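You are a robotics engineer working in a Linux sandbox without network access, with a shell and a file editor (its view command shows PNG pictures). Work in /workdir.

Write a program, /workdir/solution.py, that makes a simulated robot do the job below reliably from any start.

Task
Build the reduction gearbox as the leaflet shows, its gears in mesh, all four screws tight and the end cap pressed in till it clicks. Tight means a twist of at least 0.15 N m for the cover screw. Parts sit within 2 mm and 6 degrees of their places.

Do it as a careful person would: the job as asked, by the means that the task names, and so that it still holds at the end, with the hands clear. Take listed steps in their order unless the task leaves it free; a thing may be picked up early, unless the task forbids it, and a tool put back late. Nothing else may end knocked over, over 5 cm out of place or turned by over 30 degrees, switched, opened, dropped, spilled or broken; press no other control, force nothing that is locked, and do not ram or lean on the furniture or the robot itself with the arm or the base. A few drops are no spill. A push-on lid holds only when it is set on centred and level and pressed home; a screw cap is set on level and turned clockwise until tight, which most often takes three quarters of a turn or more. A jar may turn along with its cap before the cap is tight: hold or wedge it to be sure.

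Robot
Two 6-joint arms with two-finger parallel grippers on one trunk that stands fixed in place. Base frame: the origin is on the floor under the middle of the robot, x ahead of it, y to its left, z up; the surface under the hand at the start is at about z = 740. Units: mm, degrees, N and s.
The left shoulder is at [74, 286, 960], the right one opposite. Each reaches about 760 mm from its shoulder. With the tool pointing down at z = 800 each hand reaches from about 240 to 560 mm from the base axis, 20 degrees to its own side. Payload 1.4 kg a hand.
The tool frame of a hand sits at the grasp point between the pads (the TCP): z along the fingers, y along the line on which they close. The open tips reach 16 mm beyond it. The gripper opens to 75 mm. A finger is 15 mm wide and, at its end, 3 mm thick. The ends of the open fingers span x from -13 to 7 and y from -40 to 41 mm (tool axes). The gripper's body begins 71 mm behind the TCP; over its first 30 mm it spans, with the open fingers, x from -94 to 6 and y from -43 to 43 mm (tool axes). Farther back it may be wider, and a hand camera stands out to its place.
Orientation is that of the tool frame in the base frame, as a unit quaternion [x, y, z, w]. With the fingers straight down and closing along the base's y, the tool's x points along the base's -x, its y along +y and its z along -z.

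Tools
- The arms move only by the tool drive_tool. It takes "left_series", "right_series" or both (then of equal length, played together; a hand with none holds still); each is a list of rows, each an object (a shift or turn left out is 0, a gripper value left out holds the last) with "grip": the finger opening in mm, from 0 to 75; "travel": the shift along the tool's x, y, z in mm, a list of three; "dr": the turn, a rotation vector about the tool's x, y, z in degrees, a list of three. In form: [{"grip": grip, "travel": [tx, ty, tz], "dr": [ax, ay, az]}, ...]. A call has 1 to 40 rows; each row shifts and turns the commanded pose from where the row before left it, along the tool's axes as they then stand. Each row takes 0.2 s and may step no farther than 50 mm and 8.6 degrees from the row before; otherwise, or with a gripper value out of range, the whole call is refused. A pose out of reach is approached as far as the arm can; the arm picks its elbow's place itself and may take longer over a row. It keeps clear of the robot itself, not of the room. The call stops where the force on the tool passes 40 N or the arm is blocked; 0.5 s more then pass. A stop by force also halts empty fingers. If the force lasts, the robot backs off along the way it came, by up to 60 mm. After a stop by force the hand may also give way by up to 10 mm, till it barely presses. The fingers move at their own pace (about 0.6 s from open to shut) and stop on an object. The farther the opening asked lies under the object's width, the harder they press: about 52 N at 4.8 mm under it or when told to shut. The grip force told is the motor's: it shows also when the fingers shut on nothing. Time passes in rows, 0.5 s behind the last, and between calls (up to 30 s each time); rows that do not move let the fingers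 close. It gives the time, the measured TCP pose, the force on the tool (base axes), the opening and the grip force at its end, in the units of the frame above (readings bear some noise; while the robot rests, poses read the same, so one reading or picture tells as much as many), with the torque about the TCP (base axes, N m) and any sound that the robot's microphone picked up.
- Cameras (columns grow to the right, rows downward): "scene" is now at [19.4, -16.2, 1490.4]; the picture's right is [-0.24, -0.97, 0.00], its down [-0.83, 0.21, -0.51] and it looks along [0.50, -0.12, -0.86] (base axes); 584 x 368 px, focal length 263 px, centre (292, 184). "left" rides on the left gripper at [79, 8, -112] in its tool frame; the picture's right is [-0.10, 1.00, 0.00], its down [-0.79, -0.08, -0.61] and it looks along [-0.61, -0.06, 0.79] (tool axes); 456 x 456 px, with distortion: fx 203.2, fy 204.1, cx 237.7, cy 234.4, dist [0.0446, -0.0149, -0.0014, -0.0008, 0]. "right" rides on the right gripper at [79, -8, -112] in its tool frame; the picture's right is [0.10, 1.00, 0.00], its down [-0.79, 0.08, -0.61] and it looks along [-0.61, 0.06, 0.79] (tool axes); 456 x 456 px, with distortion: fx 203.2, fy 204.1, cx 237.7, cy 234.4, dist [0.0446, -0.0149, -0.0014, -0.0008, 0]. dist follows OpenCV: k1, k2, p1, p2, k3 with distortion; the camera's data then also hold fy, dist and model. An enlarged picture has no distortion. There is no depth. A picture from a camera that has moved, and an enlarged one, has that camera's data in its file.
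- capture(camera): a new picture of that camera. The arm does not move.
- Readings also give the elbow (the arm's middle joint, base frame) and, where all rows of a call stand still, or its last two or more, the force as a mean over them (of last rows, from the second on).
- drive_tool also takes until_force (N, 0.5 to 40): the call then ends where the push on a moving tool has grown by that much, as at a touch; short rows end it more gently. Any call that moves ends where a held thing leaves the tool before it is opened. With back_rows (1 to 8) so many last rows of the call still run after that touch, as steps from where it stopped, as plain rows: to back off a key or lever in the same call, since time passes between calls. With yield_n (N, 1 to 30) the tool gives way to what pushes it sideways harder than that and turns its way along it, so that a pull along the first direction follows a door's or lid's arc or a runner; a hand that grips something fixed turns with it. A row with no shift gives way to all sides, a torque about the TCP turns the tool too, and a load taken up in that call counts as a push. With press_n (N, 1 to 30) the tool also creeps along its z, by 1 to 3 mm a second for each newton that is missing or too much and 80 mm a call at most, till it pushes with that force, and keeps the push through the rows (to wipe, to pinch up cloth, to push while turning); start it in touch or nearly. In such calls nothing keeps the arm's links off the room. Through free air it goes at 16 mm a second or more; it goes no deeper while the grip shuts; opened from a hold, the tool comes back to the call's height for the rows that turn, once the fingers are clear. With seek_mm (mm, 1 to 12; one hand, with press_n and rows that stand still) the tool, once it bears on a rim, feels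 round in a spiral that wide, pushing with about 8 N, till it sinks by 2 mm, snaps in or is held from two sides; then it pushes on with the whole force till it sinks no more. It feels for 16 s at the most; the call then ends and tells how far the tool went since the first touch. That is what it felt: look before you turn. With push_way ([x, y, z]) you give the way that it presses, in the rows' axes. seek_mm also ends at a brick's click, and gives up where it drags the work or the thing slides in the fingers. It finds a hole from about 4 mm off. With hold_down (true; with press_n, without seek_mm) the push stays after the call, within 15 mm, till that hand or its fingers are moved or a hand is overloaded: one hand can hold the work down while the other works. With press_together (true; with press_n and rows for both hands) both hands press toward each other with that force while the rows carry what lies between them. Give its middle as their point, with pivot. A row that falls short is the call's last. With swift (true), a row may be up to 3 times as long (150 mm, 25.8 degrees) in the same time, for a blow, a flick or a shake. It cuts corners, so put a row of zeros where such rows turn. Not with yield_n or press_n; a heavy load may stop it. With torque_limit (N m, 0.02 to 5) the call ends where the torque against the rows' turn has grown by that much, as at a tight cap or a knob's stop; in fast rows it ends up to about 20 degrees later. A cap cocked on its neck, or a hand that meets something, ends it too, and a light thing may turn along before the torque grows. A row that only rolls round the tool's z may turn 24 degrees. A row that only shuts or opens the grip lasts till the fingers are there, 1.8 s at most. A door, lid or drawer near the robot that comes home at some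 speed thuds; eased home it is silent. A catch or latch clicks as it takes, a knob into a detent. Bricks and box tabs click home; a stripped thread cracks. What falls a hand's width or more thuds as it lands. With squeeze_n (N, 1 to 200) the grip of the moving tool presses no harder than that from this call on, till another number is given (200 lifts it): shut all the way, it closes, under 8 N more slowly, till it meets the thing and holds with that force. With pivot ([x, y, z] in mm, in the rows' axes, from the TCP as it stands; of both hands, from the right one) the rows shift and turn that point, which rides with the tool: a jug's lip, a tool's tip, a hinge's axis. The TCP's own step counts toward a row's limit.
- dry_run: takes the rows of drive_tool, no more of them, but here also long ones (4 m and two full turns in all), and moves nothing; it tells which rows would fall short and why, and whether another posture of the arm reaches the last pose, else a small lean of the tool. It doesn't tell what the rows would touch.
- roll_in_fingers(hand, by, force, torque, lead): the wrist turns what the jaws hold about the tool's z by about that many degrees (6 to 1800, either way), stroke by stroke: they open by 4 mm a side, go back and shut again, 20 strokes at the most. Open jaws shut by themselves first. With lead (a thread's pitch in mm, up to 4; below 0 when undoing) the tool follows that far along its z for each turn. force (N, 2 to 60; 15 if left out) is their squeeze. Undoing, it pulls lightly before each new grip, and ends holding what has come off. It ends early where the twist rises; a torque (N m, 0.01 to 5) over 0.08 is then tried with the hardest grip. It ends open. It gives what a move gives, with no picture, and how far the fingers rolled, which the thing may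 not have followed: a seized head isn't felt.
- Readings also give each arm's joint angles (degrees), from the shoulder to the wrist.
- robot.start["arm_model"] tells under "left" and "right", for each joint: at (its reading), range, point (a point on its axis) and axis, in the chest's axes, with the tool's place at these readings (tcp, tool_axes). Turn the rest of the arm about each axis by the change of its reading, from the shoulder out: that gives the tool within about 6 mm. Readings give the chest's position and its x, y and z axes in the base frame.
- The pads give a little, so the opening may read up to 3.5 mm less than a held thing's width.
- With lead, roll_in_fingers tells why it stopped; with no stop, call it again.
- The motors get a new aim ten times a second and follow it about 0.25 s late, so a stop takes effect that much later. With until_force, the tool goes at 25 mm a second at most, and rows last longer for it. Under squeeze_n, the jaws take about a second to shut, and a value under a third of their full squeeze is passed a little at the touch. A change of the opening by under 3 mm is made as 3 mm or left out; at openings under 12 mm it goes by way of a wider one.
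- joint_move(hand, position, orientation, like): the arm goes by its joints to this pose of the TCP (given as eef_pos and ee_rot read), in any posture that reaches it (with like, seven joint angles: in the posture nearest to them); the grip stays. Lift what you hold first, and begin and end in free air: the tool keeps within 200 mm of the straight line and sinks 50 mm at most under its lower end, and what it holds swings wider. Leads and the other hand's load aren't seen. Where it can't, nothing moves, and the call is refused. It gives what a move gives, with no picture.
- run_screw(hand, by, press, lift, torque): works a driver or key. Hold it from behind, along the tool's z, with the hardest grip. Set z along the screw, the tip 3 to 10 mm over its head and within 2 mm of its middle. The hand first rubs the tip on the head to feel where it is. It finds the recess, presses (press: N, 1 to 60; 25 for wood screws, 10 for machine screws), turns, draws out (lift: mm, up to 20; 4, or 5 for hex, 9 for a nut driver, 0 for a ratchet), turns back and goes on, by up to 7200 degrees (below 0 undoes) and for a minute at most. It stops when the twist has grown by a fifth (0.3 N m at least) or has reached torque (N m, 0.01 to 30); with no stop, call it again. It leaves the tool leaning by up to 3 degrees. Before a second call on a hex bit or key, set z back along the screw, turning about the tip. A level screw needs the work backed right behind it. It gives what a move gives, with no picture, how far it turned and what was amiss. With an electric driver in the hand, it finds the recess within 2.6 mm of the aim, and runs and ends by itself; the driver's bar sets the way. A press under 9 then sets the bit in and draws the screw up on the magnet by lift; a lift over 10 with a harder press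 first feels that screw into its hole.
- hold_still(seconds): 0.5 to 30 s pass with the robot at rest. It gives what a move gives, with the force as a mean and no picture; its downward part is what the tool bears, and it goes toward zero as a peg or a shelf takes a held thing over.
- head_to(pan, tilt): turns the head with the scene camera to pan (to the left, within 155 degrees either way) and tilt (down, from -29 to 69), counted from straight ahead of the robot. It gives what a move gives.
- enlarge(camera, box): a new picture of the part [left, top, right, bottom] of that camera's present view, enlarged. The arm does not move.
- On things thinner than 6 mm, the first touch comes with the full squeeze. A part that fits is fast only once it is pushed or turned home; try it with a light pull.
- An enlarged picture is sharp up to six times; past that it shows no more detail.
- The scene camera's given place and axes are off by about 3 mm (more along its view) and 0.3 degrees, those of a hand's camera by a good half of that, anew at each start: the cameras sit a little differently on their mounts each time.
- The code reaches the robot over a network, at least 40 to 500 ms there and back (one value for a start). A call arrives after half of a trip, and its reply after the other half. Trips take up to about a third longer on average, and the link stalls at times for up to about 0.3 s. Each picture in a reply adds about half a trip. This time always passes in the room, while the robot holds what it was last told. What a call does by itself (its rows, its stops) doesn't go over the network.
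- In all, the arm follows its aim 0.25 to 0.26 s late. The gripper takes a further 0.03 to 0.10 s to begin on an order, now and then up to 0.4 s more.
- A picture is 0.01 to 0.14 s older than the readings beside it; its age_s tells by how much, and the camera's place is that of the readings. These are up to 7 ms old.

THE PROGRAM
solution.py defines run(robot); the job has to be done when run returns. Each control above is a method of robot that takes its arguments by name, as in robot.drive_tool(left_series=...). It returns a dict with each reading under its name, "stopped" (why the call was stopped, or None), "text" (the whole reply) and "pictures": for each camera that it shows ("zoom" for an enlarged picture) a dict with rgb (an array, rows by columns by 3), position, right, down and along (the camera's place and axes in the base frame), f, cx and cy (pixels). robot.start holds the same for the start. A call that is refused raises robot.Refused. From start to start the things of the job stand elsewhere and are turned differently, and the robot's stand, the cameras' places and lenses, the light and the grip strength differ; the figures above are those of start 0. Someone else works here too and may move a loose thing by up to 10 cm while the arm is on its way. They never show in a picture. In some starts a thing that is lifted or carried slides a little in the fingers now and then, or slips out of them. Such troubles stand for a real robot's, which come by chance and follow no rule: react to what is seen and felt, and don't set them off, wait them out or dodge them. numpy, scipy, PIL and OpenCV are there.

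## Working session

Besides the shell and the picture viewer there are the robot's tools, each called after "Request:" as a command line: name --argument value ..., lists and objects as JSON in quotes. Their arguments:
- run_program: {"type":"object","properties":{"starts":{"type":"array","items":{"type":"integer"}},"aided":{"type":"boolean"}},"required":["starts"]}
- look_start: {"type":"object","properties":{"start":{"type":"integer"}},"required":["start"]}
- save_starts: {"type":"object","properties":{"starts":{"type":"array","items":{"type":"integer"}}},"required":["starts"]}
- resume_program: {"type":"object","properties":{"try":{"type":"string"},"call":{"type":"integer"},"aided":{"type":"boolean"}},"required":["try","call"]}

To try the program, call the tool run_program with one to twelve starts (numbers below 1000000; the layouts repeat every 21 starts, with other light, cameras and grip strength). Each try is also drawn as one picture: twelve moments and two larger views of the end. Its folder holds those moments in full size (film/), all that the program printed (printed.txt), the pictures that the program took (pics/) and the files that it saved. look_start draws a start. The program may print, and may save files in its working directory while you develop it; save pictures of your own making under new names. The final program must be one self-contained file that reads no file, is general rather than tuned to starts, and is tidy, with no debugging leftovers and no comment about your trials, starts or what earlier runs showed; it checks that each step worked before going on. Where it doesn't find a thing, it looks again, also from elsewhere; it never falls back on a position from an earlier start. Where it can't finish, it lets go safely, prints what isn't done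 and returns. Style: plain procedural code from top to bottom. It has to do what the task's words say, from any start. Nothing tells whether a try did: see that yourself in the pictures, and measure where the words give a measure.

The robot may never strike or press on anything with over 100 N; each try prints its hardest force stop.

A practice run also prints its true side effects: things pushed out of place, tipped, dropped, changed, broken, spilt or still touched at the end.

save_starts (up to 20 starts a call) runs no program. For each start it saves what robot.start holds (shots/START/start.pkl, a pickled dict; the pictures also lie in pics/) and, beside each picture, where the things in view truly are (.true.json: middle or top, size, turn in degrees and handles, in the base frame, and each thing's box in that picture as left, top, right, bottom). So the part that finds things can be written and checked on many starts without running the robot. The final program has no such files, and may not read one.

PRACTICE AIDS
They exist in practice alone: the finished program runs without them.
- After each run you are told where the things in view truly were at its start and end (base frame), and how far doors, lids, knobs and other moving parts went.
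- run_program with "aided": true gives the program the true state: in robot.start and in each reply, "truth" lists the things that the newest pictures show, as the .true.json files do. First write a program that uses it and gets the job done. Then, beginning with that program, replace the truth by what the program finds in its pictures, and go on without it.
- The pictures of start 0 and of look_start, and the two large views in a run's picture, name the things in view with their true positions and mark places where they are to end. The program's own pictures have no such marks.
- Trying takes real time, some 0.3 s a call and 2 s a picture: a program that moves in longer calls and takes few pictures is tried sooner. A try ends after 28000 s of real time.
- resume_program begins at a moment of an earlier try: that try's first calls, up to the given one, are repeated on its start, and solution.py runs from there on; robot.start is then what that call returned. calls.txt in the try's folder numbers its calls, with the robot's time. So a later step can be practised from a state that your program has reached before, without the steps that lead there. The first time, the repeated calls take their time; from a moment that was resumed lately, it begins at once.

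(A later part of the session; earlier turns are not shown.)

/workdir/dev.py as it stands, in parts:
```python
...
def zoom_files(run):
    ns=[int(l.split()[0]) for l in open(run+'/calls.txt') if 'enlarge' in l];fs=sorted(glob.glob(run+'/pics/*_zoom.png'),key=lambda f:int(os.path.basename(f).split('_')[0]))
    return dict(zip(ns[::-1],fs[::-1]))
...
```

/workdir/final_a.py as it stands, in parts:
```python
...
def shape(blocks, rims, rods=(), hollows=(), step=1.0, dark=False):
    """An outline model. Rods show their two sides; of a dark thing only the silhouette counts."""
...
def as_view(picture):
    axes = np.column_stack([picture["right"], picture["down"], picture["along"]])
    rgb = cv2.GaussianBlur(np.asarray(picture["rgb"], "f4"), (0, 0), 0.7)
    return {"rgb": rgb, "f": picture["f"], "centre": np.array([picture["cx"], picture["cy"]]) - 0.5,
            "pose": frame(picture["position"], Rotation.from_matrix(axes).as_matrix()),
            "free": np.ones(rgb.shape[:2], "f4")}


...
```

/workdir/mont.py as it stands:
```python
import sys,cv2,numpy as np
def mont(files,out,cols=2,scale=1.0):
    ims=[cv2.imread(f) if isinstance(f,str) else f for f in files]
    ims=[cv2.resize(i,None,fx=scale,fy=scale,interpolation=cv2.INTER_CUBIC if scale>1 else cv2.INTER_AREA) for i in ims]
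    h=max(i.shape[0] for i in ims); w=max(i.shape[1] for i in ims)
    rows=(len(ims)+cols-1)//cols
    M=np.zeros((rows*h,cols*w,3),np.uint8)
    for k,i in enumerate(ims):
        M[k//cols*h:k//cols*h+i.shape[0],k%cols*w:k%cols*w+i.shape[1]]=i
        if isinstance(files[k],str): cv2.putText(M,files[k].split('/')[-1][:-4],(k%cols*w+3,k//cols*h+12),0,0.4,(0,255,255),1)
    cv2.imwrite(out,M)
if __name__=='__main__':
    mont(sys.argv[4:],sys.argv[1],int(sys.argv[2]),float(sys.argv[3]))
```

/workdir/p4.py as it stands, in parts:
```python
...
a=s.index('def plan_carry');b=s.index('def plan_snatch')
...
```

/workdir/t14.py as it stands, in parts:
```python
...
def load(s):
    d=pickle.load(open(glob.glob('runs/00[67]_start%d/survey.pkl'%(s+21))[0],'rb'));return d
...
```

```bash
cd /workdir; cat src/7* src/9*
```

```text
# ---------------------------------------------------------------- building parts in

PITCH, THREAD = 1.25, 8.1   # of the screws, and how far they go into the housing
TIGHT = 0.25                # the twist that ends their turning, in N m
LAG = 2.7                   # a part that stays so far over its aim has been stopped
CLEAR = BENCH + 92          # fingertips are clear of the gearbox at this height
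SLAB = (6, 6, 1.5, 0.3, 0.3, 2)

# How far over its seat a part is held last, lined up first and last, and sunk.
DESCENTS = {"floor bearing": (5, (62, 10), (4.5,)), "shaft": (0, (62, 16), (7, 3, -1)), "cover": (0, (50, 12), (4, -1)),
            "end bearing": (11, (48, 37), (27, 17, 9)), "middle bearing": (11, (40, 16), (9,)),
            "screw": (THREAD, (34, 19), (12, 8)), "cap": (3, (35, 9), (4, 1.5))}
# What to try in turn where a part is stopped: shifts along and across the fingers, and a turn for gear teeth.
NUDGES = [(0, 0, 0), (0, 0, 9), (1.3, 0, -9), (-1.3, 0, 17), (0, 1.3, 4), (0, -1.3, -4), (2.4, 0, 13), (-2.4, 0, -13)]
# Where to touch a cocked bearing: how far from its middle, and how near to its seat the fingers must get there.
COCKED_TOUCHES = [("cocked", 8, 1.5), ("cocked", 9.5, 9)]
# How far aside, above and leaning a part may seem to be when it is home, and when it has entered its seat.
HOME = {"bearing": (3, 1.6, 4), "cover": (5, 4, 2.5), "screw": (4.5, 3.5, 6), "cap": (3, 2, 4),
        **dict.fromkeys(SHAFTS, (4, 3.5, 5))}
ENTERED = {**HOME, "bearing": (14, 12, 32), "screw": (4.5, 12.5, 15), "cap": (3, 11, 15)}


def sight(hand, seat):
    """The pose of a seat as the hand finds it now. The held cover hides the housing from the hand
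    camera, so for the cover the head camera tells how the two lie to each other."""
    kind, pose = holding(hand)
    if kind != "cover":
        return look_at_gearbox(hand, 8) @ seat
    seen = look("scene", SHAPES["cover"], [pose], 12, SLAB)
    require(seen is not None, "the cover isn't seen over the housing")
    return pose @ inv(seen) @ state["housing"]["pose"] @ seat


def align(hand, seat, height, tolerance):
    """Brings the held thing to a height over its seat in the gearbox. Gives the seat's pose as seen."""
    for count in range(5):
        seen = sight(hand, seat)
        miss = (raised(seen, height) - holding(hand)[1])[:3, 3]
        if count == 4 or norm(miss[:2]) < tolerance and abs(miss[2]) < 3:
            return seen
        move(hand, [raised(seen, height) @ state["held"][hand][1]], step=12)


def sink(hand, seen, heights, back):
    """Lowers the held thing toward its seat through some heights. Where it is stopped, the hand wiggles
    it on a spiral, and a gear that stands on teeth also to and fro. Tells whether it got down; if not,
    it is lifted back."""
    def stopped(lag):
        miss = (holding(hand)[1] - aim)[:3, 3]
        return miss[2] > lag or norm(miss[:2]) > 4.5

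    thing, grasp = state["held"][hand]
    for height in heights:
        aim = raised(seen, height)
        move(hand, [aim @ grasp], step=3)
        if stopped(LAG):
            angles = np.radians(np.arange(1, 25) * 45)
            spiral = np.minimum(angles / 3, 3.5)[:, None] * np.c_[np.cos(angles), np.sin(angles), 0 * angles]
            turns = turn(Z, 10 * np.sin(angles / 3) * (thing["kind"] in SHAFTS and height > 5))
            move(hand, [*(frame(spiral) @ aim @ turns @ grasp), aim @ grasp], start=aim @ grasp)
            if stopped(LAG + (0.3 if thing["kind"] in SHAFTS else 1.5)):
                move(hand, [raised(seen, back) @ grasp], step=6, start=aim @ grasp)
                return False
    for _ in range(2):
        if thing["kind"] == "bearing" and norm((holding(hand)[1] - aim)[:2, 3]) > 1.5:
            move(hand, [aim @ grasp], step=3)
    return True


def insert(hand, seat, descent):
    """Carries the held part to the gearbox, lowers it into a seat and lets it go."""
    _, (first, last), heights = descent
    kind = holding(hand)[0]
    travel(hand, raised(state["housing"]["pose"] @ seat @ state["held"][hand][1], first))
    look_in_hand(hand)
    if kind != "cover":
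        look_at_gearbox(hand, 20)
    align(hand, seat, first, 2.5)
    for along, across, angle in NUDGES:
        side = tool(hand)[:3, 1] * [1, 1, 0]
        shift = frame((along * np.cross(side, Z) + across * side) @ state["housing"]["pose"][:3, :3])
        seen = align(hand, shift @ seat @ turn(Z, angle * (kind in SHAFTS)), last, 0.7)
        if sink(hand, seen, heights, last + 2):
            return let_go(hand, RELEASE if kind == "bearing" else 4, max(CLEAR - apply(tool(hand), 16 * Z)[2], 25))
        look_in_hand(hand)
    raise Trouble(f"the {kind} doesn't go in")


def offset(thing, seat):
    """How a part lies to a seat: aside, above and leaning."""
    pose = inv(state["housing"]["pose"] @ seat) @ thing["pose"]
    return np.array([norm(pose[:2, 3]), pose[2, 3], lean(pose)])


def lies_in(thing, seat, tolerances):
    return np.all(offset(thing, seat) < tolerances[thing["kind"]]) and offset(thing, seat)[1] > -6


def is_cocked(thing, seat):
    """Whether a bearing sits askew on its pocket. One that a shaft runs through is guided by that shaft."""
    aside, _, leaning = offset(thing, seat)
    guided = seat[2, 3] > FLANGE and abs(seat[0, 3]) > 1
    return thing["kind"] == "bearing" and not guided and bool(aside > 3 or leaning > 5)


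def inspect(hand, thing, seat):
    """Measures how a part lies in its seat, level or cocked. Gives its pose as the hand finds it."""
    kind, expected = thing["kind"], inv(state["housing"]["pose"]) @ thing["pose"]
    if kind == "cover":
        gearbox, spread = state["housing"]["pose"], (6, 6, 5, 4, 4, 2)
    else:
        gearbox, spread = look_at_gearbox(hand, 10, (kind, thing["pose"])), (2, 2, 4, 5, 5, 0.01)
    level = [gearbox @ raised(expected, -min(drop, offset(thing, seat)[1])) for drop in (0, 4, 9)]
    cocked = [pose @ turn(Z, way) @ turn(Y, angle) for pose in level for way in range(0, 360, 45) for angle in (9, 20)]
    for guesses, least in ((level, 0.6), (level + cocked * (kind != "cover"), 0.45)):
        seen = look(hand, SHAPES[kind], guesses, 7, spread, least=least, heights=obstacles(thing)[0])
        if seen is not None:
            thing["pose"] = state["housing"]["pose"] @ inv(gearbox) @ seen
            return seen
    forget(thing)
    raise Trouble(f"the {kind} isn't seen in its seat")


def search_gearbox(kind, seats):
    """Looks down at the gearbox for a missing part, which may lie in a seat or have dropped on it."""
    centre = apply(state["housing"]["pose"], FLANGE * Z)
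    views = {hand: viewpoints(hand, centre, ranges=(120, 90)) for hand in state["ready"]}
    hand = max(views, key=lambda hand: len(views[hand]))
    require(len(views[hand]), "the gearbox is out of reach")
    travel(hand, views[hand][0], grip=75)
    for seat in seats:
        thing = {"kind": kind, "pose": state["housing"]["pose"] @ raised(seat, 0 if kind in SHAFTS + ("cover",) else 9)}
        state["things"].append(thing)
        with suppress(Trouble):
            return inspect(hand, thing, seat)
        forget(thing)
    if kind in ("bearing", "screw", "cap"):
        gearbox, covered = look_at_gearbox(hand, 20), not wanted()["cover"]
        twins = [(other, gearbox @ seat) for other, seat in state["built"]
                 if other == kind and abs(seat - seats[0])[2, 3] < 1]
        turns = [(78, azimuth) for azimuth in range(0, 360, 20)] if kind == "screw" else [(0, 0)]
        poses = [gearbox @ resting(kind, (0, 0), leaning, azimuth, level)
                 for level in ((57, 67) if covered else (13.5, FLANGE)) for leaning, azimuth in turns]
        seen = look(hand, SHAPES[kind], poses, 90, (6, 6, 5, 10, 10, 0.01), twins, least=0.6)
        thing = seen is not None and {"kind": kind, "pose": state["housing"]["pose"] @ inv(gearbox) @ seen}
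        state["things"] += [thing] if thing and on_gearbox(thing) else []


def plan_press(thing, seat):
    """The hand, its opening and its pose in the housing's frame for pressing a part home. A cocked bearing is
    touched on its high side with closed fingers, or if they can't get there, on both sides like a level one."""
    kind, pose = thing["kind"], state["housing"]["pose"] @ seat
    axis, aside = (inv(pose) @ thing["pose"])[:3, 2:].T * [1, 1, 0]
    high = turn(Z, heading(aside / 14 - axis))[:3, 0]
    for manner, radius, level in COCKED_TOUCHES * is_cocked(thing, seat) + [(kind, 0, 9)]:
        ways, spot = PRESSING_HOLDS[manner], frame(radius * high)
        (costs,), (grasps,) = grasp_costs(kind, [raised(pose @ spot, level)], 0, obstacles(thing), ways)
        costs += np.repeat([0.5 * (hand in state["parked"]) for hand in SIDE], len(ways))
        if np.isfinite(costs.min()):
            return list(SIDE)[costs.argmin() // len(ways)], ways[0]["width"], seat @ spot @ grasps[costs.argmin()]
    raise Trouble(f"the {kind} can't be reached for pressing")


def press(thing, seat, forces):
    """Presses a bearing or the cap home with the fingertips, harder each time till it clicks.
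    A cocked bearing is drawn to the middle of its pocket on the way."""
    kind, pose, cocked = thing["kind"], state["housing"]["pose"] @ seat, is_cocked(thing, seat)
    aside = frame(cocked * (thing["pose"] - pose)[:3, 3] * [1, 1, 0])
    hand, width, grasp = plan_press(thing, seat)
    clear = max(CLEAR - apply(state["housing"]["pose"] @ grasp, 16 * Z)[2], 25)
    travel(hand, raised(aside @ state["housing"]["pose"] @ grasp, clear), grip=width)
    proud = max(offset(thing, seat)[1] + 4 * cocked, 4)
    for height in (clear, proud + 8, proud + 3):
        aim = look_at_gearbox(hand, 20 if height == clear else 8, (kind, thing["pose"])) @ grasp
        command = raised(aside @ aim, height)
        move(hand, [command], step=12)
    for force, place in zip(forces, (aside @ aim, aim, aim)):
        command, start = straining(hand, place, np.r_[-force * Z, 0, 0, 0]), command
        heard = state["heard"]
        if drive(hand, [command], step=4, rest=2, start=start)["stopped"]:
            command = None
        if command is None or state["heard"] != heard:
            break
    move(hand, [raised(aim, clear)], step=12, start=command)
    set_grip(hand, 45)
    thing["pose"] = raised(pose, 2)
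    inspect(hand, thing, seat)


def plan_strokes(foot, maps):
    """The hand, its grasp and the run of angles that turn a screw best."""
    plans = []
    for hand in SIDE:
        angles = heading(foot - arm_base(hand)) + np.arange(120, -121, -10)
        for tilt in (15, 22, 28, 35):
            grasp = frame(-2 * X) @ hold(13, 18, tilt)["pose"]
            poses = frame(foot) @ turn(Z, angles) @ grasp
            fine = np.isfinite(effort(hand, poses, 13, 5, maps)) & (room(hand, poses) > 14)
            runs = np.split(np.arange(len(angles)), np.flatnonzero(~fine))
            stroke = angles[max((run[fine[run]] for run in runs), key=len)]
            plans.append((len(stroke) - tilt / 5 - (hand in state["parked"]), hand, grasp, stroke))
    return max(plans, key=lambda plan: plan[0])[1:]


def tighten(thing, seat):
    """Turns a screw by its head, stroke by stroke, till two strokes running end at the tightening twist."""
    hand, grasp, angles = plan_strokes(apply(state["housing"]["pose"], seat[:3, 3]), obstacles(thing))
    require(len(angles) > 6, "the screw can't be reached for turning")

    def at(angle, sunk=0.0):
        return frame(np.r_[foot[:2], max(foot[2] - sunk, bottom)]) @ turn(Z, angle) @ grasp

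    def arc(first, last):
        return np.linspace(first, last, int(abs(last - first) / 22) + 2)[1:]

    foot, bottom, halfway = thing["pose"][:3, 3], -np.inf, angles[len(angles) // 2]
    travel(hand, raised(at(halfway), 28), grip=23)
    foot = inspect(hand, thing, seat)[:3, 3]
    require(lies_in(thing, seat, ENTERED), "the screw has missed its hole")
    bottom, heights = foot[2] - offset(thing, seat)[1], obstacles(thing)[0]
    move(hand, [raised(at(angle), 14) for angle in arc(halfway, angles[0])], swift=True)
    move(hand, [raised(at(angles[0]), 9)])
    turned = stops = strokes = 0
    while stops < 2 and turned < (THREAD / PITCH + 2.5) * 360 and strokes < 60:
        seen = look(hand, SHAPES["screw"], [frame(foot)], 5, (2, 2, 0.3, 0.3, 0.3, 0.01), heights=heights)
        require(seen is not None, "the screw isn't seen in its hole")
        foot, strokes = seen[:3, 3], strokes + 1
        for _ in range(2):
            if norm((at(angles[0]) - tool(hand))[:3, 3]) > 1.1:
                move(hand, [at(angles[0])], step=8)
        poses = [at(angle, (angles[0] - angle) / 360 * PITCH) for angle in arc(angles[0], angles[-1])]
        stopped = drive(hand, poses, grip=0, start=at(angles[0]), swift=not stops, torque_limit=TIGHT)["stopped"]
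        swept = (angles[0] - heading((tool(hand) @ inv(grasp))[:3, 0]) + 20) % 360 - 20
        if opening(hand) > 6:
            turned, stops = turned + swept, stops + 1 if "torque" in str(stopped) else 0
            foot = foot - Z * swept / 360 * PITCH
        move(hand, [at(angle) for angle in arc(angles[0] - swept, angles[0])], grip=23, swift=True,
             start=None if stopped else poses[-1])
    move(hand, [raised(at(angle), 28) for angle in np.r_[angles[0], arc(angles[0], halfway)]], swift=True)
    thing["pose"] = state["housing"]["pose"] @ seat
    inspect(hand, thing, seat)
    require(stops == 2, "the screw doesn't get tight")


# ---------------------------------------------------------------- the steps

def awkwardness(poses, _maps):
    """How ill places of the housing suit the work of the two arms."""
    points = apply(poses, [(x, 0, 0) for x in POCKETS] + [(x, y, 0) for x, y in SCREW_HOLES])
    far = np.array([norm((points - arm_base(hand))[..., :2], axis=-1) for hand in SIDE])
    pockets, screws = np.maximum(far[..., :3] - 505, 0) / 60, np.maximum(far[..., 3:].min(0) - 490, 0) / 30
    return (pockets ** 2).sum((0, 2)) + (screws ** 2).sum(1)


def lifting_cost(poses, maps):
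    """What it costs to take the cover from places on the bench to the housing."""
    seats = state["housing"]["pose"] @ frame(FLANGE * Z) @ turn(Z, np.array([0, 180]))
    putting = grasp_costs("cover", seats, RELEASE, maps)[0].min(0)
    return (2 * grasp_costs("cover", poses, 6, maps)[0] + putting - putting.min()).min(1)


def prepare():
    """Calibrates the arms, and slides the housing to where both can work on it."""
    calibrate()
    for _ in range(3):
        if not relocate(state["housing"], awkwardness):
            break
        calibrate()


def install(kind, seats, descent):
    """Builds a part in at one of some seats, from wherever it lies now, and checks that it is home."""
    taken = [seat for other, seat in state["built"] if other in SHAFTS and kind in SHAFTS]
    seats = [seat for seat in seats if not any(np.allclose(seat[:2, 3], other[:2, 3]) for other in taken)]
    if state["attempt"] and len(loose(kind)) < wanted()[kind]:
        search_gearbox(kind, seats)
    if not loose(kind) or state["attempt"] > 2 and len(loose(kind)) < wanted()[kind]:
        scan(kind)
    require(loose(kind), f"no {kind} is found")
    thing = loose(kind)[0]
    seat = min(seats, key=lambda seat: offset(thing, seat)[0])
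    if not lies_in(thing, seat, ENTERED):
        if kind == "cover":
            while relocate(thing, lifting_cost):
                survey(head_tiles())
                require(loose(kind), "the cover isn't found")
                thing = loose(kind)[0]
            find_housing()
        rise = descent[0]
        targets = [state["housing"]["pose"] @ raised(seat, rise) for seat in seats]
        plan = fetch([thing] if on_gearbox(thing) else loose(kind), targets)
        thing, seat = plan["thing"], raised(inv(state["housing"]["pose"]) @ plan["target"], -rise)
        insert(plan["hand"], seat, descent)
        if kind != "screw":
            inspect(plan["hand"], thing, seat)
            require(lies_in(thing, seat, ENTERED), f"the {kind} has missed its seat")
    if kind == "screw":
        tighten(thing, seat)
    elif kind == "cap":
        press(thing, seat, (10, 18, 26))
        require("snap" in state["heard"], "the cap hasn't clicked")
    elif kind == "bearing" and (seat[2, 3] > FLANGE or not lies_in(thing, seat, HOME)):
        press(thing, seat, (2, 7, 12) if is_cocked(thing, seat) else (2, 7))
    require(lies_in(thing, seat, HOME), f"the {kind} isn't home")
    forget(thing)
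    state["built"].append((kind, seat))


def find_housing():
    """Measures the open gearbox with the head camera."""
    for hand in SIDE:
        park(hand)
    seen = look("scene", gearbox_shape(), [state["housing"]["pose"]], 15, SLAB)
    require(seen is not None, "the gearbox isn't seen where it was")
    state["housing"]["pose"] = standing(*apply(seen, Z * FLANGE)[:2], heading(seen[:3, 0]))


def free_hands():
    """Puts down what a hand still holds."""
    for hand in SIDE:
        if state["held"][hand] and opening(hand) > 5:
            with suppress(Trouble):
                put_away(hand)
        if state["held"][hand]:
            state["held"][hand] = None
            set_grip(hand, opening(hand) + 10)


def persist(step, *arguments):
    """Does a step; after a trouble it frees the hands, looks at the bench again and starts over.
    Gives the last trouble if the step still fails."""
    state.update(shunned=[], daring=0)
    for state["attempt"] in range(9):
        try:
            state["ruled out"] *= state["attempt"] % 4 < 3
            if state["attempt"] and step is not prepare:
                survey(head_tiles())
            return step(*arguments)
        except (Trouble, ValueError, cv2.error) as trouble:
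            last = trouble
            state["shunned"] += [tool(hand) for hand in SIDE if hand not in state["parked"]]
            free_hands()
    return last


def run(robot):
    def seats(height, *places):
        return [frame([x, y, height]) for x, y in places]

    ends = (POCKETS[0], 0), (POCKETS[2], 0)
    steps = [("housing", prepare)]
    steps += [("floor bearing", install, "bearing", seats(POCKET_FLOOR, (x, 0)), DESCENTS["floor bearing"])
              for x in POCKETS]
    steps += [("output shaft", install, "output", seats(POCKET_FLOOR, *ends), DESCENTS["shaft"]),
              ("cluster gear", install, "cluster", seats(POCKET_FLOOR, (0, 0)), DESCENTS["shaft"]),
              ("input pinion", install, "pinion", seats(POCKET_FLOOR, *ends), DESCENTS["shaft"]),
              ("cover", install, "cover", seats(FLANGE, (0, 0)), DESCENTS["cover"])]
    steps += [("cover bearing", install, "bearing", seats(FLANGE + 6, (x, 0)),
               DESCENTS["end bearing" if x else "middle bearing"]) for x in POCKETS]
    steps += [("screw", install, "screw", seats(FLANGE - THREAD, hole), DESCENTS["screw"]) for hole in SCREW_HOLES]
    steps += [("end cap", install, "cap", seats(FLANGE + 14, (0, 0)), DESCENTS["cap"])]

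    wake(robot)
    while steps:
        trouble = persist(*steps[0][1:])
        if trouble:
            print(f"Stopped because {trouble}. Not done: {', '.join(step[0] for step in steps)}.")
            break
        del steps[0]
    for hand in SIDE:
        with suppress(Trouble):
            park(hand)
```

```bash
cd /workdir; cat dev.py; cat tests/e.py; sed -n 735,905p runs/059_start196/calls.txt | cut -c1-110 | awk '{printf "%s | ", $0} NR%3==0 {print ""}'; ls runs/059_start196 ; ls runs/059_start196/pics | tail -5; ls runs/059_start196/pics | wc -l
```

```text
"Development helpers: loads the program's parts without its run()."
import glob,pickle,sys,time
for _f in sorted(glob.glob('/workdir/src/[0-8]*.py')): exec(compile(open(_f).read(),_f,'exec'))
from mont import mont
np.set_printoptions(suppress=True,precision=2,linewidth=170)
def draw(view,items,k=1,gamma=.7):
    im=(255*(np.clip(view['rgb'][:,:,::-1],0,255)/255)**gamma).astype('u1')
    im=cv2.resize(im,None,fx=k,fy=k,interpolation=cv2.INTER_CUBIC)
    for kind,pose in items:
        _,at,n,pol=visible_edges(view,SHAPES[kind] if isinstance(kind,str) else kind,pose,True)
        for u,s in zip((at+.5)*k-.5,in_sight(view,at)):
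            if abs(u).max()<5000: cv2.circle(im,tuple((u*16).astype(int)),9,(0,255,255) if s else (255,0,255),-1,cv2.LINE_AA,4)
    return im

import gzip
def log(*a): print(*a)
def load_state(p):
    n,k=pickle.load(gzip.open(glob.glob('/workdir/runs/'+p.replace('_','_start',1)+'.pkl.gz')[0],'rb'));state.update(k);state.setdefault('daring',0);return n
import json,os
def zoom_files(run):
    ns=[int(l.split()[0]) for l in open(run+'/calls.txt') if 'enlarge' in l];fs=sorted(glob.glob(run+'/pics/*_zoom.png'),key=lambda f:int(os.path.basename(f).split('_')[0]))
    return dict(zip(ns[::-1],fs[::-1]))
def saved_view(run,n):
    f=zoom_files('/workdir/runs/'+run.replace('_','_start'))[n];j=json.load(open(f[:-4]+'.json'));j['rgb']=cv2.imread(f)[:,:,::-1];return as_view(j)


DEV["resume"] = ("053_start191", 5)
def run(robot):
    wake(robot); state["parked"] = {"left", "right"}
    def cl(): return [{k: v for k, v in t.items() if "box" not in k and k not in ("name", "size")} for t in state["read"].get("truth", []) if "cluster" in str(t.get("name"))]
    call("capture", camera="scene"); print("before", cl())
    thing = loose("cluster")[0]
    plan = plan_fetch([thing], [state["housing"]["pose"] @ frame([0, 0, POCKET_FLOOR])])
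    hand, grasp, pose = plan["hand"], plan["grasp"], thing["pose"]
    above = top_of("cluster", pose) - apply(pose @ grasp, both_fingers(0))[:, 2].min()
    goal = raised(pose @ grasp, above + 35)
    path = route(hand, goal)
    for p in path[-8:]: print(p[:3, 3].round(), "tilt %.0f" % (180 - lean(p)), "room %.0f" % room(hand, p), "clear %.0f" % clearance(obstacles()[12], p, hand_points(hand)))
    move(hand, path[:-4], grip=29, step=45); call("capture", camera="scene"); print(tool(hand)[:3, 3].round(), cl())
    for p in path[-4:]:
        move(hand, [p], step=45); call("capture", camera="scene"); print(tool(hand)[:3, 3].round(), cl())
735 1634.0 s drive_tool | 736 1636.1 s drive_tool | 737 1636.5 s enlarge | 
738 1638.6 s drive_tool | 739 1640.5 s drive_tool | 740 1640.9 s enlarge | 
741 1642.5 s drive_tool | 742 1644.5 s drive_tool | 743 1646.4 s drive_tool | 
744 1646.7 s enlarge | 745 1648.2 s drive_tool | 746 1649.4 s drive_tool | 
747 1652.3 s drive_tool | 748 1654.2 s drive_tool | 749 1655.9 s drive_tool | 
750 1656.2 s enlarge | 751 1661.1 s enlarge | 752 1665.4 s drive_tool | 
753 1665.8 s enlarge | 754 1667.4 s drive_tool | 755 1667.8 s enlarge | 
756 1669.3 s drive_tool | 757 1669.8 s enlarge | 758 1671.4 s drive_tool | 
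759 1671.8 s enlarge | 760 1673.7 s drive_tool | 761 1675.1 s drive_tool | 
762 1677.0 s drive_tool | 763 1678.2 s drive_tool | 764 1685.0 s drive_tool | 
765 1685.3 s enlarge | 766 1685.8 s enlarge | 767 1686.2 s enlarge | 
768 1686.7 s enlarge | 769 1687.2 s enlarge | 770 1687.7 s enlarge | 
771 1710.4 s drive_tool | 772 1710.8 s enlarge | 773 1712.3 s drive_tool | 
774 1712.8 s enlarge | 775 1714.3 s drive_tool | 776 1714.8 s enlarge | 
777 1716.5 s drive_tool | 778 1717.7 s drive_tool | 779 1719.1 s drive_tool | 
780 1720.3 s drive_tool | 781 1727.1 s drive_tool | 782 1727.6 s enlarge | 
783 1728.1 s enlarge | 784 1728.5 s enlarge | 785 1729.0 s enlarge | 
786 1729.5 s enlarge | 787 1730.0 s enlarge | 788 1751.3 s drive_tool | 
789 1751.6 s enlarge | 790 1757.0 s enlarge | 791 1757.9 s enlarge | 
792 1759.0 s enlarge | 793 1765.4 s enlarge | 794 1788.2 s drive_tool | 
795 1795.9 s drive_tool | 796 1802.9 s drive_tool | 797 1803.2 s enlarge | 
798 1803.8 s enlarge | 799 1804.3 s enlarge | 800 1804.8 s enlarge | 
801 1805.2 s enlarge | 802 1805.7 s enlarge | 803 1827.4 s drive_tool | 
804 1827.7 s enlarge | 805 1833.6 s enlarge | 806 1834.3 s enlarge | 
807 1835.4 s enlarge | 808 1839.8 s enlarge | 809 1862.5 s drive_tool | 
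810 1862.8 s enlarge | 811 1865.3 s hold_still | 812 1865.7 s enlarge | 
813 1868.2 s hold_still | 814 1874.8 s drive_tool | 815 1875.1 s enlarge | 
816 1875.6 s enlarge | 817 1876.1 s enlarge | 818 1876.6 s enlarge | 
819 1877.1 s enlarge | 820 1877.6 s enlarge | 821 1904.5 s drive_tool | 
822 1904.8 s enlarge | 823 1911.9 s enlarge | 824 1912.7 s enlarge | 
825 1914.0 s enlarge | 826 1921.5 s enlarge | 827 1951.3 s drive_tool | 
828 1959.0 s drive_tool | 829 1966.0 s drive_tool | 830 1966.3 s enlarge | 
831 1966.9 s enlarge | 832 1967.5 s enlarge | 833 1967.9 s enlarge | 
834 1968.4 s enlarge | 835 1969.0 s enlarge | 836 1997.4 s drive_tool | 
837 1997.7 s enlarge | 838 2005.7 s enlarge | 839 2006.6 s enlarge | 
840 2007.8 s enlarge | 841 2014.9 s enlarge | 842 2042.6 s drive_tool | 
843 2050.2 s drive_tool | 844 2050.6 s enlarge | 845 2052.9 s hold_still | 
846 2053.4 s enlarge | 847 2055.7 s hold_still | 848 2062.8 s drive_tool | 
849 2063.1 s enlarge | 850 2063.7 s enlarge | 851 2064.2 s enlarge | 
852 2064.6 s enlarge | 853 2065.1 s enlarge | 854 2065.7 s enlarge | 
855 2094.0 s drive_tool | 856 2094.3 s enlarge | 857 2101.3 s enlarge | 
858 2102.2 s enlarge | 859 2103.5 s enlarge | 860 2109.1 s enlarge | 
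861 2134.1 s drive_tool | 862 2141.7 s drive_tool | 863 2142.1 s enlarge | 
864 2144.6 s hold_still | 865 2145.0 s enlarge | 866 2147.2 s hold_still | 
867 2154.5 s drive_tool | 868 2154.8 s enlarge | 869 2155.3 s enlarge | 
870 2155.7 s enlarge | 871 2156.2 s enlarge | 872 2156.7 s enlarge | 
873 2157.2 s enlarge | 874 2176.3 s drive_tool | 875 2176.6 s enlarge | 
876 2180.3 s enlarge | 877 2181.1 s enlarge | 878 2181.9 s enlarge | 
879 2185.8 s enlarge | 880 2202.6 s drive_tool | 881 2203.0 s enlarge | 
882 2205.3 s hold_still | 883 2205.7 s enlarge | 884 2207.9 s hold_still | 
885 2214.5 s drive_tool | 886 2214.8 s enlarge | 887 2215.3 s enlarge | 
888 2215.8 s enlarge | 889 2216.3 s enlarge | 890 2216.8 s enlarge | 
891 2217.3 s enlarge | 892 2241.6 s drive_tool | 893 2242.0 s enlarge | 
894 2248.3 s enlarge | 895 2249.1 s enlarge | 896 2250.5 s enlarge | 
897 2257.0 s enlarge | 898 2279.1 s drive_tool | 899 2285.3 s drive_tool | 
calls.txt
film
film.png
pics
printed.txt
solution.py
956_zoom.png
957_zoom.json
957_zoom.png
958_zoom.json
958_zoom.png
788
```

```bash
cd /workdir; cat tests/log.py; cat show.py; cat build.py
```

```text
# ======== practice-only logging
import pickle, time, os, traceback, gzip
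np.set_printoptions(suppress=True, precision=2, linewidth=200)
DEV = {"n": 0, "fits": [], "looks": [], "step": -1, "resume": None, "until": 99, "troubles": 0}
def log(*a): print("[%d %.0fs]" % (DEV["n"], state.get("read", {}).get("clock", 0)), *a, file=open("log.txt", "a"))
def wrap(f):
    old = globals()[f.__name__[1:]]
    globals()[f.__name__[1:]] = lambda *a, **k: f(old, *a, **k)
def _trouble(self, *a):
    DEV["troubles"] += 1
    log("TROUBLE", *a, "<", [fr.name for fr in traceback.extract_stack()[:-1] if fr.name[0] not in "_<" and "solution" in fr.filename][::-1][:6])
    Exception.__init__(self, *a)
Trouble.__init__ = _trouble
@wrap
def _call(old, control, **k):
    DEV["n"] += 1
    r = old(control, **k)
    if r.get("heard"): log("HEARD", r["heard"])
    if r.get("stopped"): log("STOP", r["stopped"][:90])
    return r
@wrap
def _enlarged(old, *a):
    v = old(*a); v["n"] = DEV["n"]; return v
@wrap
def _fit(old, view, model, pose, *a, **k):
    r = old(view, model, pose, *a, **k)
    if "n" in view:
        kind = [n for n, m in SHAPES.items() if m is model]
        DEV["fits"].append((view["n"], kind[0] if kind else list(state["built"]) if "parts" in model else model, view["pose"], view["f"], view["centre"], r[0], r[1], pose, np.packbits(view["free"] > 0.5) if not DEV["fits"] or DEV["fits"][-1][0] != view["n"] else None))
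    return r
def save(name):
    keep = {k: v for k, v in state.items() if k != "robot"}
    keep["read"] = {k: v for k, v in state["read"].items() if k != "pictures"}
    keep["lens"] = {k: dict(v, rgb=np.zeros(v["rgb"].shape[:2] + (0,)), free=None) for k, v in state["lens"].items()}
    pickle.dump((DEV["n"], keep), gzip.open("%s.pkl.gz" % name, "wb", compresslevel=1))
def restore(robot, path):
    DEV["n"], keep = pickle.load(gzip.open(path, "rb"))
    state.update(keep, robot=robot)
    state["read"].update({k: v for k, v in robot.start.items() if k != "pictures"})
def dump(): pickle.dump(DEV["fits"], open("fits.pkl", "wb")); pickle.dump(DEV["looks"], open("looks.pkl", "wb"))
@wrap
def _wake(old, robot):
    if DEV["resume"]: restore(robot, "/workdir/runs/%s/step%d.pkl.gz" % DEV["resume"])
    else: old(robot)
@wrap
def _persist(old, step, *a):
    DEV["step"] += 1
    if DEV["resume"] and DEV["step"] < DEV["resume"][1]: return None
    if DEV["step"] > DEV["until"]: return "enough"
    save("step%d" % DEV["step"]); log("==== STEP", DEV["step"], *a[:1])
    try: return old(step, *a)
    finally: dump()
def _noisy(name):
    old = globals()[name]
    def f(*a):
        try: return old(*a)
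        except Trouble: raise
        except Exception: log("Traceback", traceback.format_exc()); raise
    globals()[name] = f
for _n in ("prepare", "install", "survey"): _noisy(_n)
def guarded(f):
    def run(robot):
        try: f(robot)
        except Exception: log(traceback.format_exc()); print(traceback.format_exc()[-300:])
        finally: dump(); log("END built", len(state["built"]), "troubles", DEV["troubles"])
    return run
run = guarded(run)
def F(hand, what=""):
    r = state["read"]; log(what, "at", tool(hand)[:3, 3].round(1), "F", r[hand + "_contact_force"], "T", r[hand + "_wrist_torque"], "open", opening(hand), r[hand + "_grip_force"])
def rel(pose, H=None):
    H = state["housing"]["pose"] if H is None else H
    p = inv(H) @ pose
    return "%s lean %.1f" % (p[:3, 3].round(2), lean(p))
def snap(hand, size=1.0):
    c = tool(hand) @ state["mount"][hand]; w = dict(state["lens"][hand], pose=c)
    enlarged(hand, w, pixels(w, apply(tool(hand), [0, 0, 16])), size); log(" snap")
@wrap
def _look(old, hand, model, poses, *a, **k):
    r = old(hand, model, poses, *a, **k); DEV["looks"].append((DEV["n"], poses, a[:2]))
    log("   look", hand[0], ([n for n, m in SHAPES.items() if m is model] + ["gearbox"])[0], "q %.2f" % DEV["q"], None if r is None else untwist(inv(poses[0]) @ r).round(1))
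    return r
@wrap
def _sink(old, hand, seen, heights, back):
    for h in heights:
        ok = old(hand, seen, [h], back); log("  sink", h, "ok" if ok else "BLOCKED", rel(holding(hand)[1], seen), state["read"][hand + "_contact_force"])
        if not ok: return False
    return True
@wrap
def _align(old, hand, seat, height, *a, **k):
    r = old(hand, seat, height, *a, **k); log("  aligned", height, rel(holding(hand)[1], r)); return r
@wrap
def _plan_carry(old, thing, *a, **k):
    t = time.process_time(); p = old(thing, *a, **k)
    log(" plan", thing["kind"], thing["pose"][:3, 3].round(), "lean %.0f" % lean(thing["pose"]), p["hand"], "cost %.2f" % p["cost"], "final" if p["final"] else "stage %s lean %.0f" % (p["target"][:3, 3].round(), lean(p["target"])),
        "w", p["width"], "gap", p["gap"], "tilts %.0f %.0f" % tuple(np.degrees(np.arcsin(-(q @ p["grasp"])[2, 0])) for q in (thing["pose"], p["target"])), "%.1fs" % (time.process_time() - t))
    return p
@wrap
def _plan_slide(old, thing, *a):
    t = time.process_time(); p = old(thing, *a)
    if np.isfinite(p["cost"]): log(" SLIDE plan", thing["kind"], p["hand"], "%.1f" % p["cost"], p["path"][0][:2, 3].round(), "->", p["path"][-1][:2, 3].round(), "yaw %.0f -> %.0f" % tuple(heading(p["path"][k][:3, 0]) for k in (0, -1)), "w", p["width"], "at", p["grasp"][:2, 3].round(), "tilt %.0f" % (180 - lean(p["grasp"])), [t["kind"] for t in p["in way"]], "%.1fs" % (time.process_time() - t))
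    else: log(" SLIDE plan none")
    return p
@wrap
def _pick(old, plan):
    log(" PICK", plan["thing"]["kind"], plan["hand"])
    if not old(plan): return log("  REPLAN")
    log("  picked", opening(plan["hand"]), state["read"][plan["hand"] + "_grip_force"], untwist(inv(plan["grasp"]) @ state["held"][plan["hand"]][1]).round(1))
    return True
@wrap
def _plan_snatch(old, thing, maps):
    p = old(thing, maps); log(" SNATCH", thing["pose"][:3, 3].round(), "cost %.2f" % p["cost"], *((p["hand"], p["width"], untwist(turn(Y, 78) @ p["grasp"]).round(), p["target"][:2, 3].round()) if "hand" in p else ())); return p
@wrap
def _straining(old, hand, pose, load):
    log("   strain", load.round(1), "at", tool(hand)[:3, 3].round(1), "aim-here", (pose - tool(hand))[:3, 3].round(1), untwist(pose @ inv(tool(hand)))[5].round(1), "F", state["read"][hand + "_contact_force"], "open", opening(hand))
    return old(hand, pose, load)
@wrap
def _survey(old, tiles):
    t = time.process_time(); old(tiles)
    log(" SURVEY %.0fs" % (time.process_time() - t), "yaw %.1f" % heading(state["housing"]["pose"][:3, 0]), " ".join("%s%s%s" % (t["kind"][:3], middle_of(t["kind"], t["pose"])[:2].round().astype(int), "L%.0f" % lean(t["pose"]) if lean(t["pose"]) > 3 else "") for t in state["things"]))
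@wrap
def _scan(old, kind):
    log(" SCAN", kind); old(kind); log(" scanned", [t["pose"][:3, 3].round() for t in loose(kind)])
@wrap
def _solve_offsets(old, s):
    r = old(s); log("   offsets", s[-1][0], state["offsets"][s[-1][0]].round(1), "misses", r[1].round(1)); return r
@wrap
def _inspect(old, hand, thing, seat):
    r = old(hand, thing, seat); log("  INSPECT", thing["kind"], rel(thing["pose"])); return r
@wrap
def _plan_strokes(old, foot, maps):
    r = old(foot, maps); log("  strokes", r[0], "tilt %.0f" % (180 - lean(r[1])), "range", 10 * len(r[2]) - 10); return r
@wrap
def _set_down(old, hand, target, *a):
    log(" SET DOWN", target[:3, 3].round(), "lean %.0f" % lean(target)); old(hand, target, *a)
@wrap
def _drive(old, hand, poses, *a, **k):
    if len(poses) == 25 and state["held"][hand]: log("   WIGGLE from", (tool(hand) - poses[-1])[:3, 3].round(1))
    r = old(hand, poses, *a, **k)
    if len(poses) and norm((poses[-1] - tool(hand))[:3, 3]) > 22 and "torque_limit" not in k and "start" not in k: log("   SHORT", (poses[-1] - tool(hand))[:3, 3].round(), "at", tool(hand)[:3, 3].round(), len(poses))
    if "torque_limit" in k: log("   stroke", (inv(tool(hand)) @ poses[-1])[:3, 3].round(1), "z %.1f" % poses[-1][2, 3], opening(hand), r[hand + "_wrist_torque"][2])
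    return r
@wrap
def _plan_rake(old, thing, maps):
    p = old(thing, maps); log(" RAKE plan", thing["pose"][:3, 3].round(), "cost %.2f" % p["cost"], *((p["hand"], p["stroke"].round(), "tilt %.0f" % (180 - lean(p["touch"]))) if "hand" in p else ())); return p
@wrap
def _rake(old, plan):
    a = plan["thing"]["pose"]; log(" RAKE", plan["thing"]["kind"]); old(plan); log(" RAKED", (middle_of(plan["thing"]["kind"], plan["thing"]["pose"]) - middle_of(plan["thing"]["kind"], a)).round(1))
@wrap
def _let_go(old, hand, *a):
    log("  let go", opening(hand)); old(hand, *a)
@wrap
def _recognise(old, view, model, *a):
    r = old(view, model, *a); DEV["q"] = r[1]; return r
@wrap
def _search_gearbox(old, kind, seats):
    log(" SCAN gearbox", kind); old(kind, seats); log(" scanned", [(rel(t["pose"])) for t in loose(kind) if on_gearbox(t)])
"python show.py RUNDIR n1 n2 ... : overlays the best fits of these calls' pictures -> v/a.png"
from dev import *
import os
def files(run):
    ns=[int(l.split()[0]) for l in open(run+'/calls.txt') if 'enlarge' in l];fs=sorted(glob.glob(run+'/pics/*_zoom.png'),key=lambda f:int(os.path.basename(f).split('_')[0]))
    return dict(zip(ns[::-1],fs[::-1]))
def model(m):
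    if isinstance(m,list): state['built']=m;return gearbox_shape()
    return m
def overlay(run,n,k=1,F=None):
    F=F if F is not None else pickle.load(open(run+'/fits.pkl','rb'))
    f=files(run)[n]
    rgb=cv2.imread(f)[:,:,::-1].astype('f4');mine=[x for x in F if x[0]==n];best={}
    for x in mine:
        key=x[1] if isinstance(x[1],str) else 'other'
        if key not in best or x[6]>=best[key][6]-.03: best[key]=x
    if not mine: im=cv2.resize((255*(rgb[:,:,::-1]/255)**.7).astype('u1'),None,fx=k,fy=k)
    else:
        x=mine[0];view=dict(rgb=rgb,pose=x[2],f=x[3],centre=x[4],free=np.ones(rgb.shape[:2],'f4'),floor=-np.inf)
        im=draw(view,[(model(b[1]),b[5]) for b in best.values()],k)
    cv2.putText(im,'%d '%n+' '.join('%s %.2f'%(key,b[6]) for key,b in best.items()),(4,14),0,.5,(255,255,255),1,cv2.LINE_AA)
    return im
if __name__=='__main__':
    ims=[];k=1;cols=4
    for a in sys.argv[1:]:
        if a[0]=='k': k=float(a[1:])
        elif a[0]=='c': cols=int(a[1:])
        elif '_' in a: run=glob.glob('runs/'+a.replace('_','_start'))[0]
        elif '-' in a:
            lo,hi=map(int,a.split('-'));ims+=[overlay(run,n,k) for n in range(lo,hi+1) if n in files(run)]
        else: ims.append(overlay(run,int(a),k))
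    mont(ims,'v/a.png',cols,1)
"python build.py [extra files]: joins src/*.py (and practice-only files) into solution.py"
import glob,sys
parts=sorted(glob.glob('/workdir/src/[0-9]*.py'))+sys.argv[1:]
open('/workdir/solution.py','w').write(''.join(open(f).read() for f in parts))
```

```bash
cd /workdir; cat > t80.py <<'E'
from dev import *
zf=zoom_files('/workdir/runs/059_start196')
ns=[int(a) for a in sys.argv[1:]]
ims=[]
for n in ns:
    im=cv2.imread(zf[n]); im=(255*(im/255.)**.7).astype('u1'); im=cv2.resize(im,(456,int(456*im.shape[0]/im.shape[1])))
    cv2.putText(im,str(n),(4,14),0,.5,(255,255,255),1,cv2.LINE_AA); ims.append(im)
    j=json.load(open(zf[n][:-4]+'.json')); print(n,np.round(j['position']),np.round(j['along'],2),round(j['f']))
mont(ims,'v/a.png',4,1)
E
python t80.py 744 750 751 753 759 772 776 793 810 844 863 881
```

```text
744 [390. -26. 904.] [ 0.71  0.36 -0.61] 1220
750 [379.  27. 932.] [ 0.77 -0.05 -0.63] 321
751 [379.  27. 932.] [ 0.77 -0.05 -0.63] 1222
753 [391.  85. 938.] [ 0.7  -0.45 -0.55] 1223
759 [387.  83. 904.] [ 0.71 -0.44 -0.55] 1220
772 [360.  59. 908.] [ 0.9  -0.29 -0.32] 1045
776 [353.  62. 871.] [ 0.91 -0.28 -0.32] 1222
793 [ 505. -155. 1024.] [-0.27  0.55 -0.79] 525
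810 [354.  14. 912.] [ 0.72 -0.34 -0.61] 1026
844 [392.  65. 898.] [ 0.5  -0.69 -0.52] 962
863 [344.  49. 859.] [ 0.77 -0.56 -0.3 ] 1004
881 [337.  21. 883.] [ 0.83 -0.39 -0.4 ] 957
```

View /workdir/v/a.png

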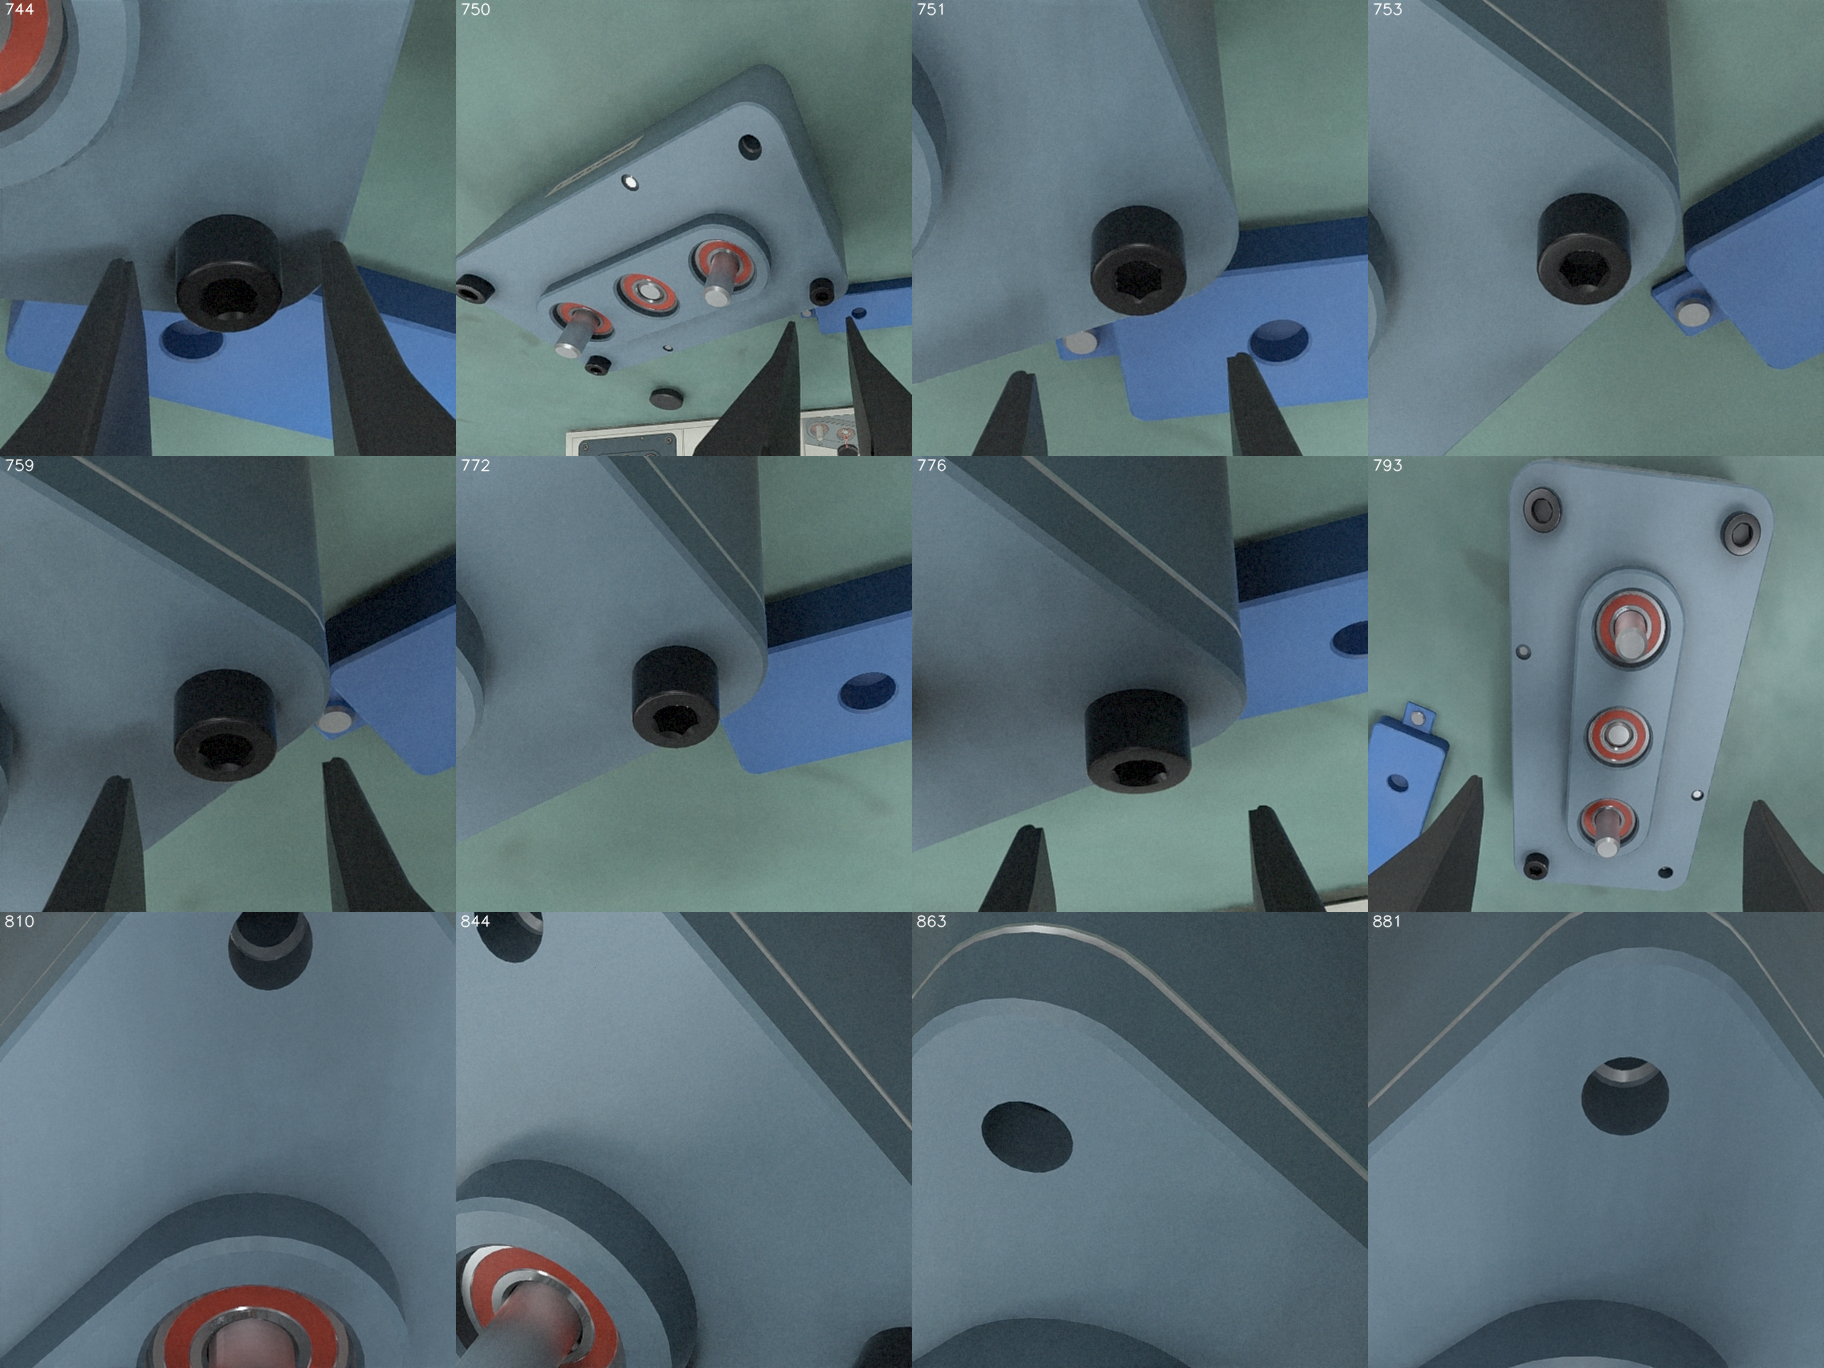

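```bash
cd /workdir; cat > solution.py <<'E'
def run(robot):
    s = robot.start
    for k in s:
        if k not in ("pictures", "truth"): print(k, s[k])
    robot.capture(camera="scene"); robot.capture(camera="right"); r = robot.capture(camera="left")
    for t in r.get("truth", []): print(t)
E
```

```text
(no output)
```

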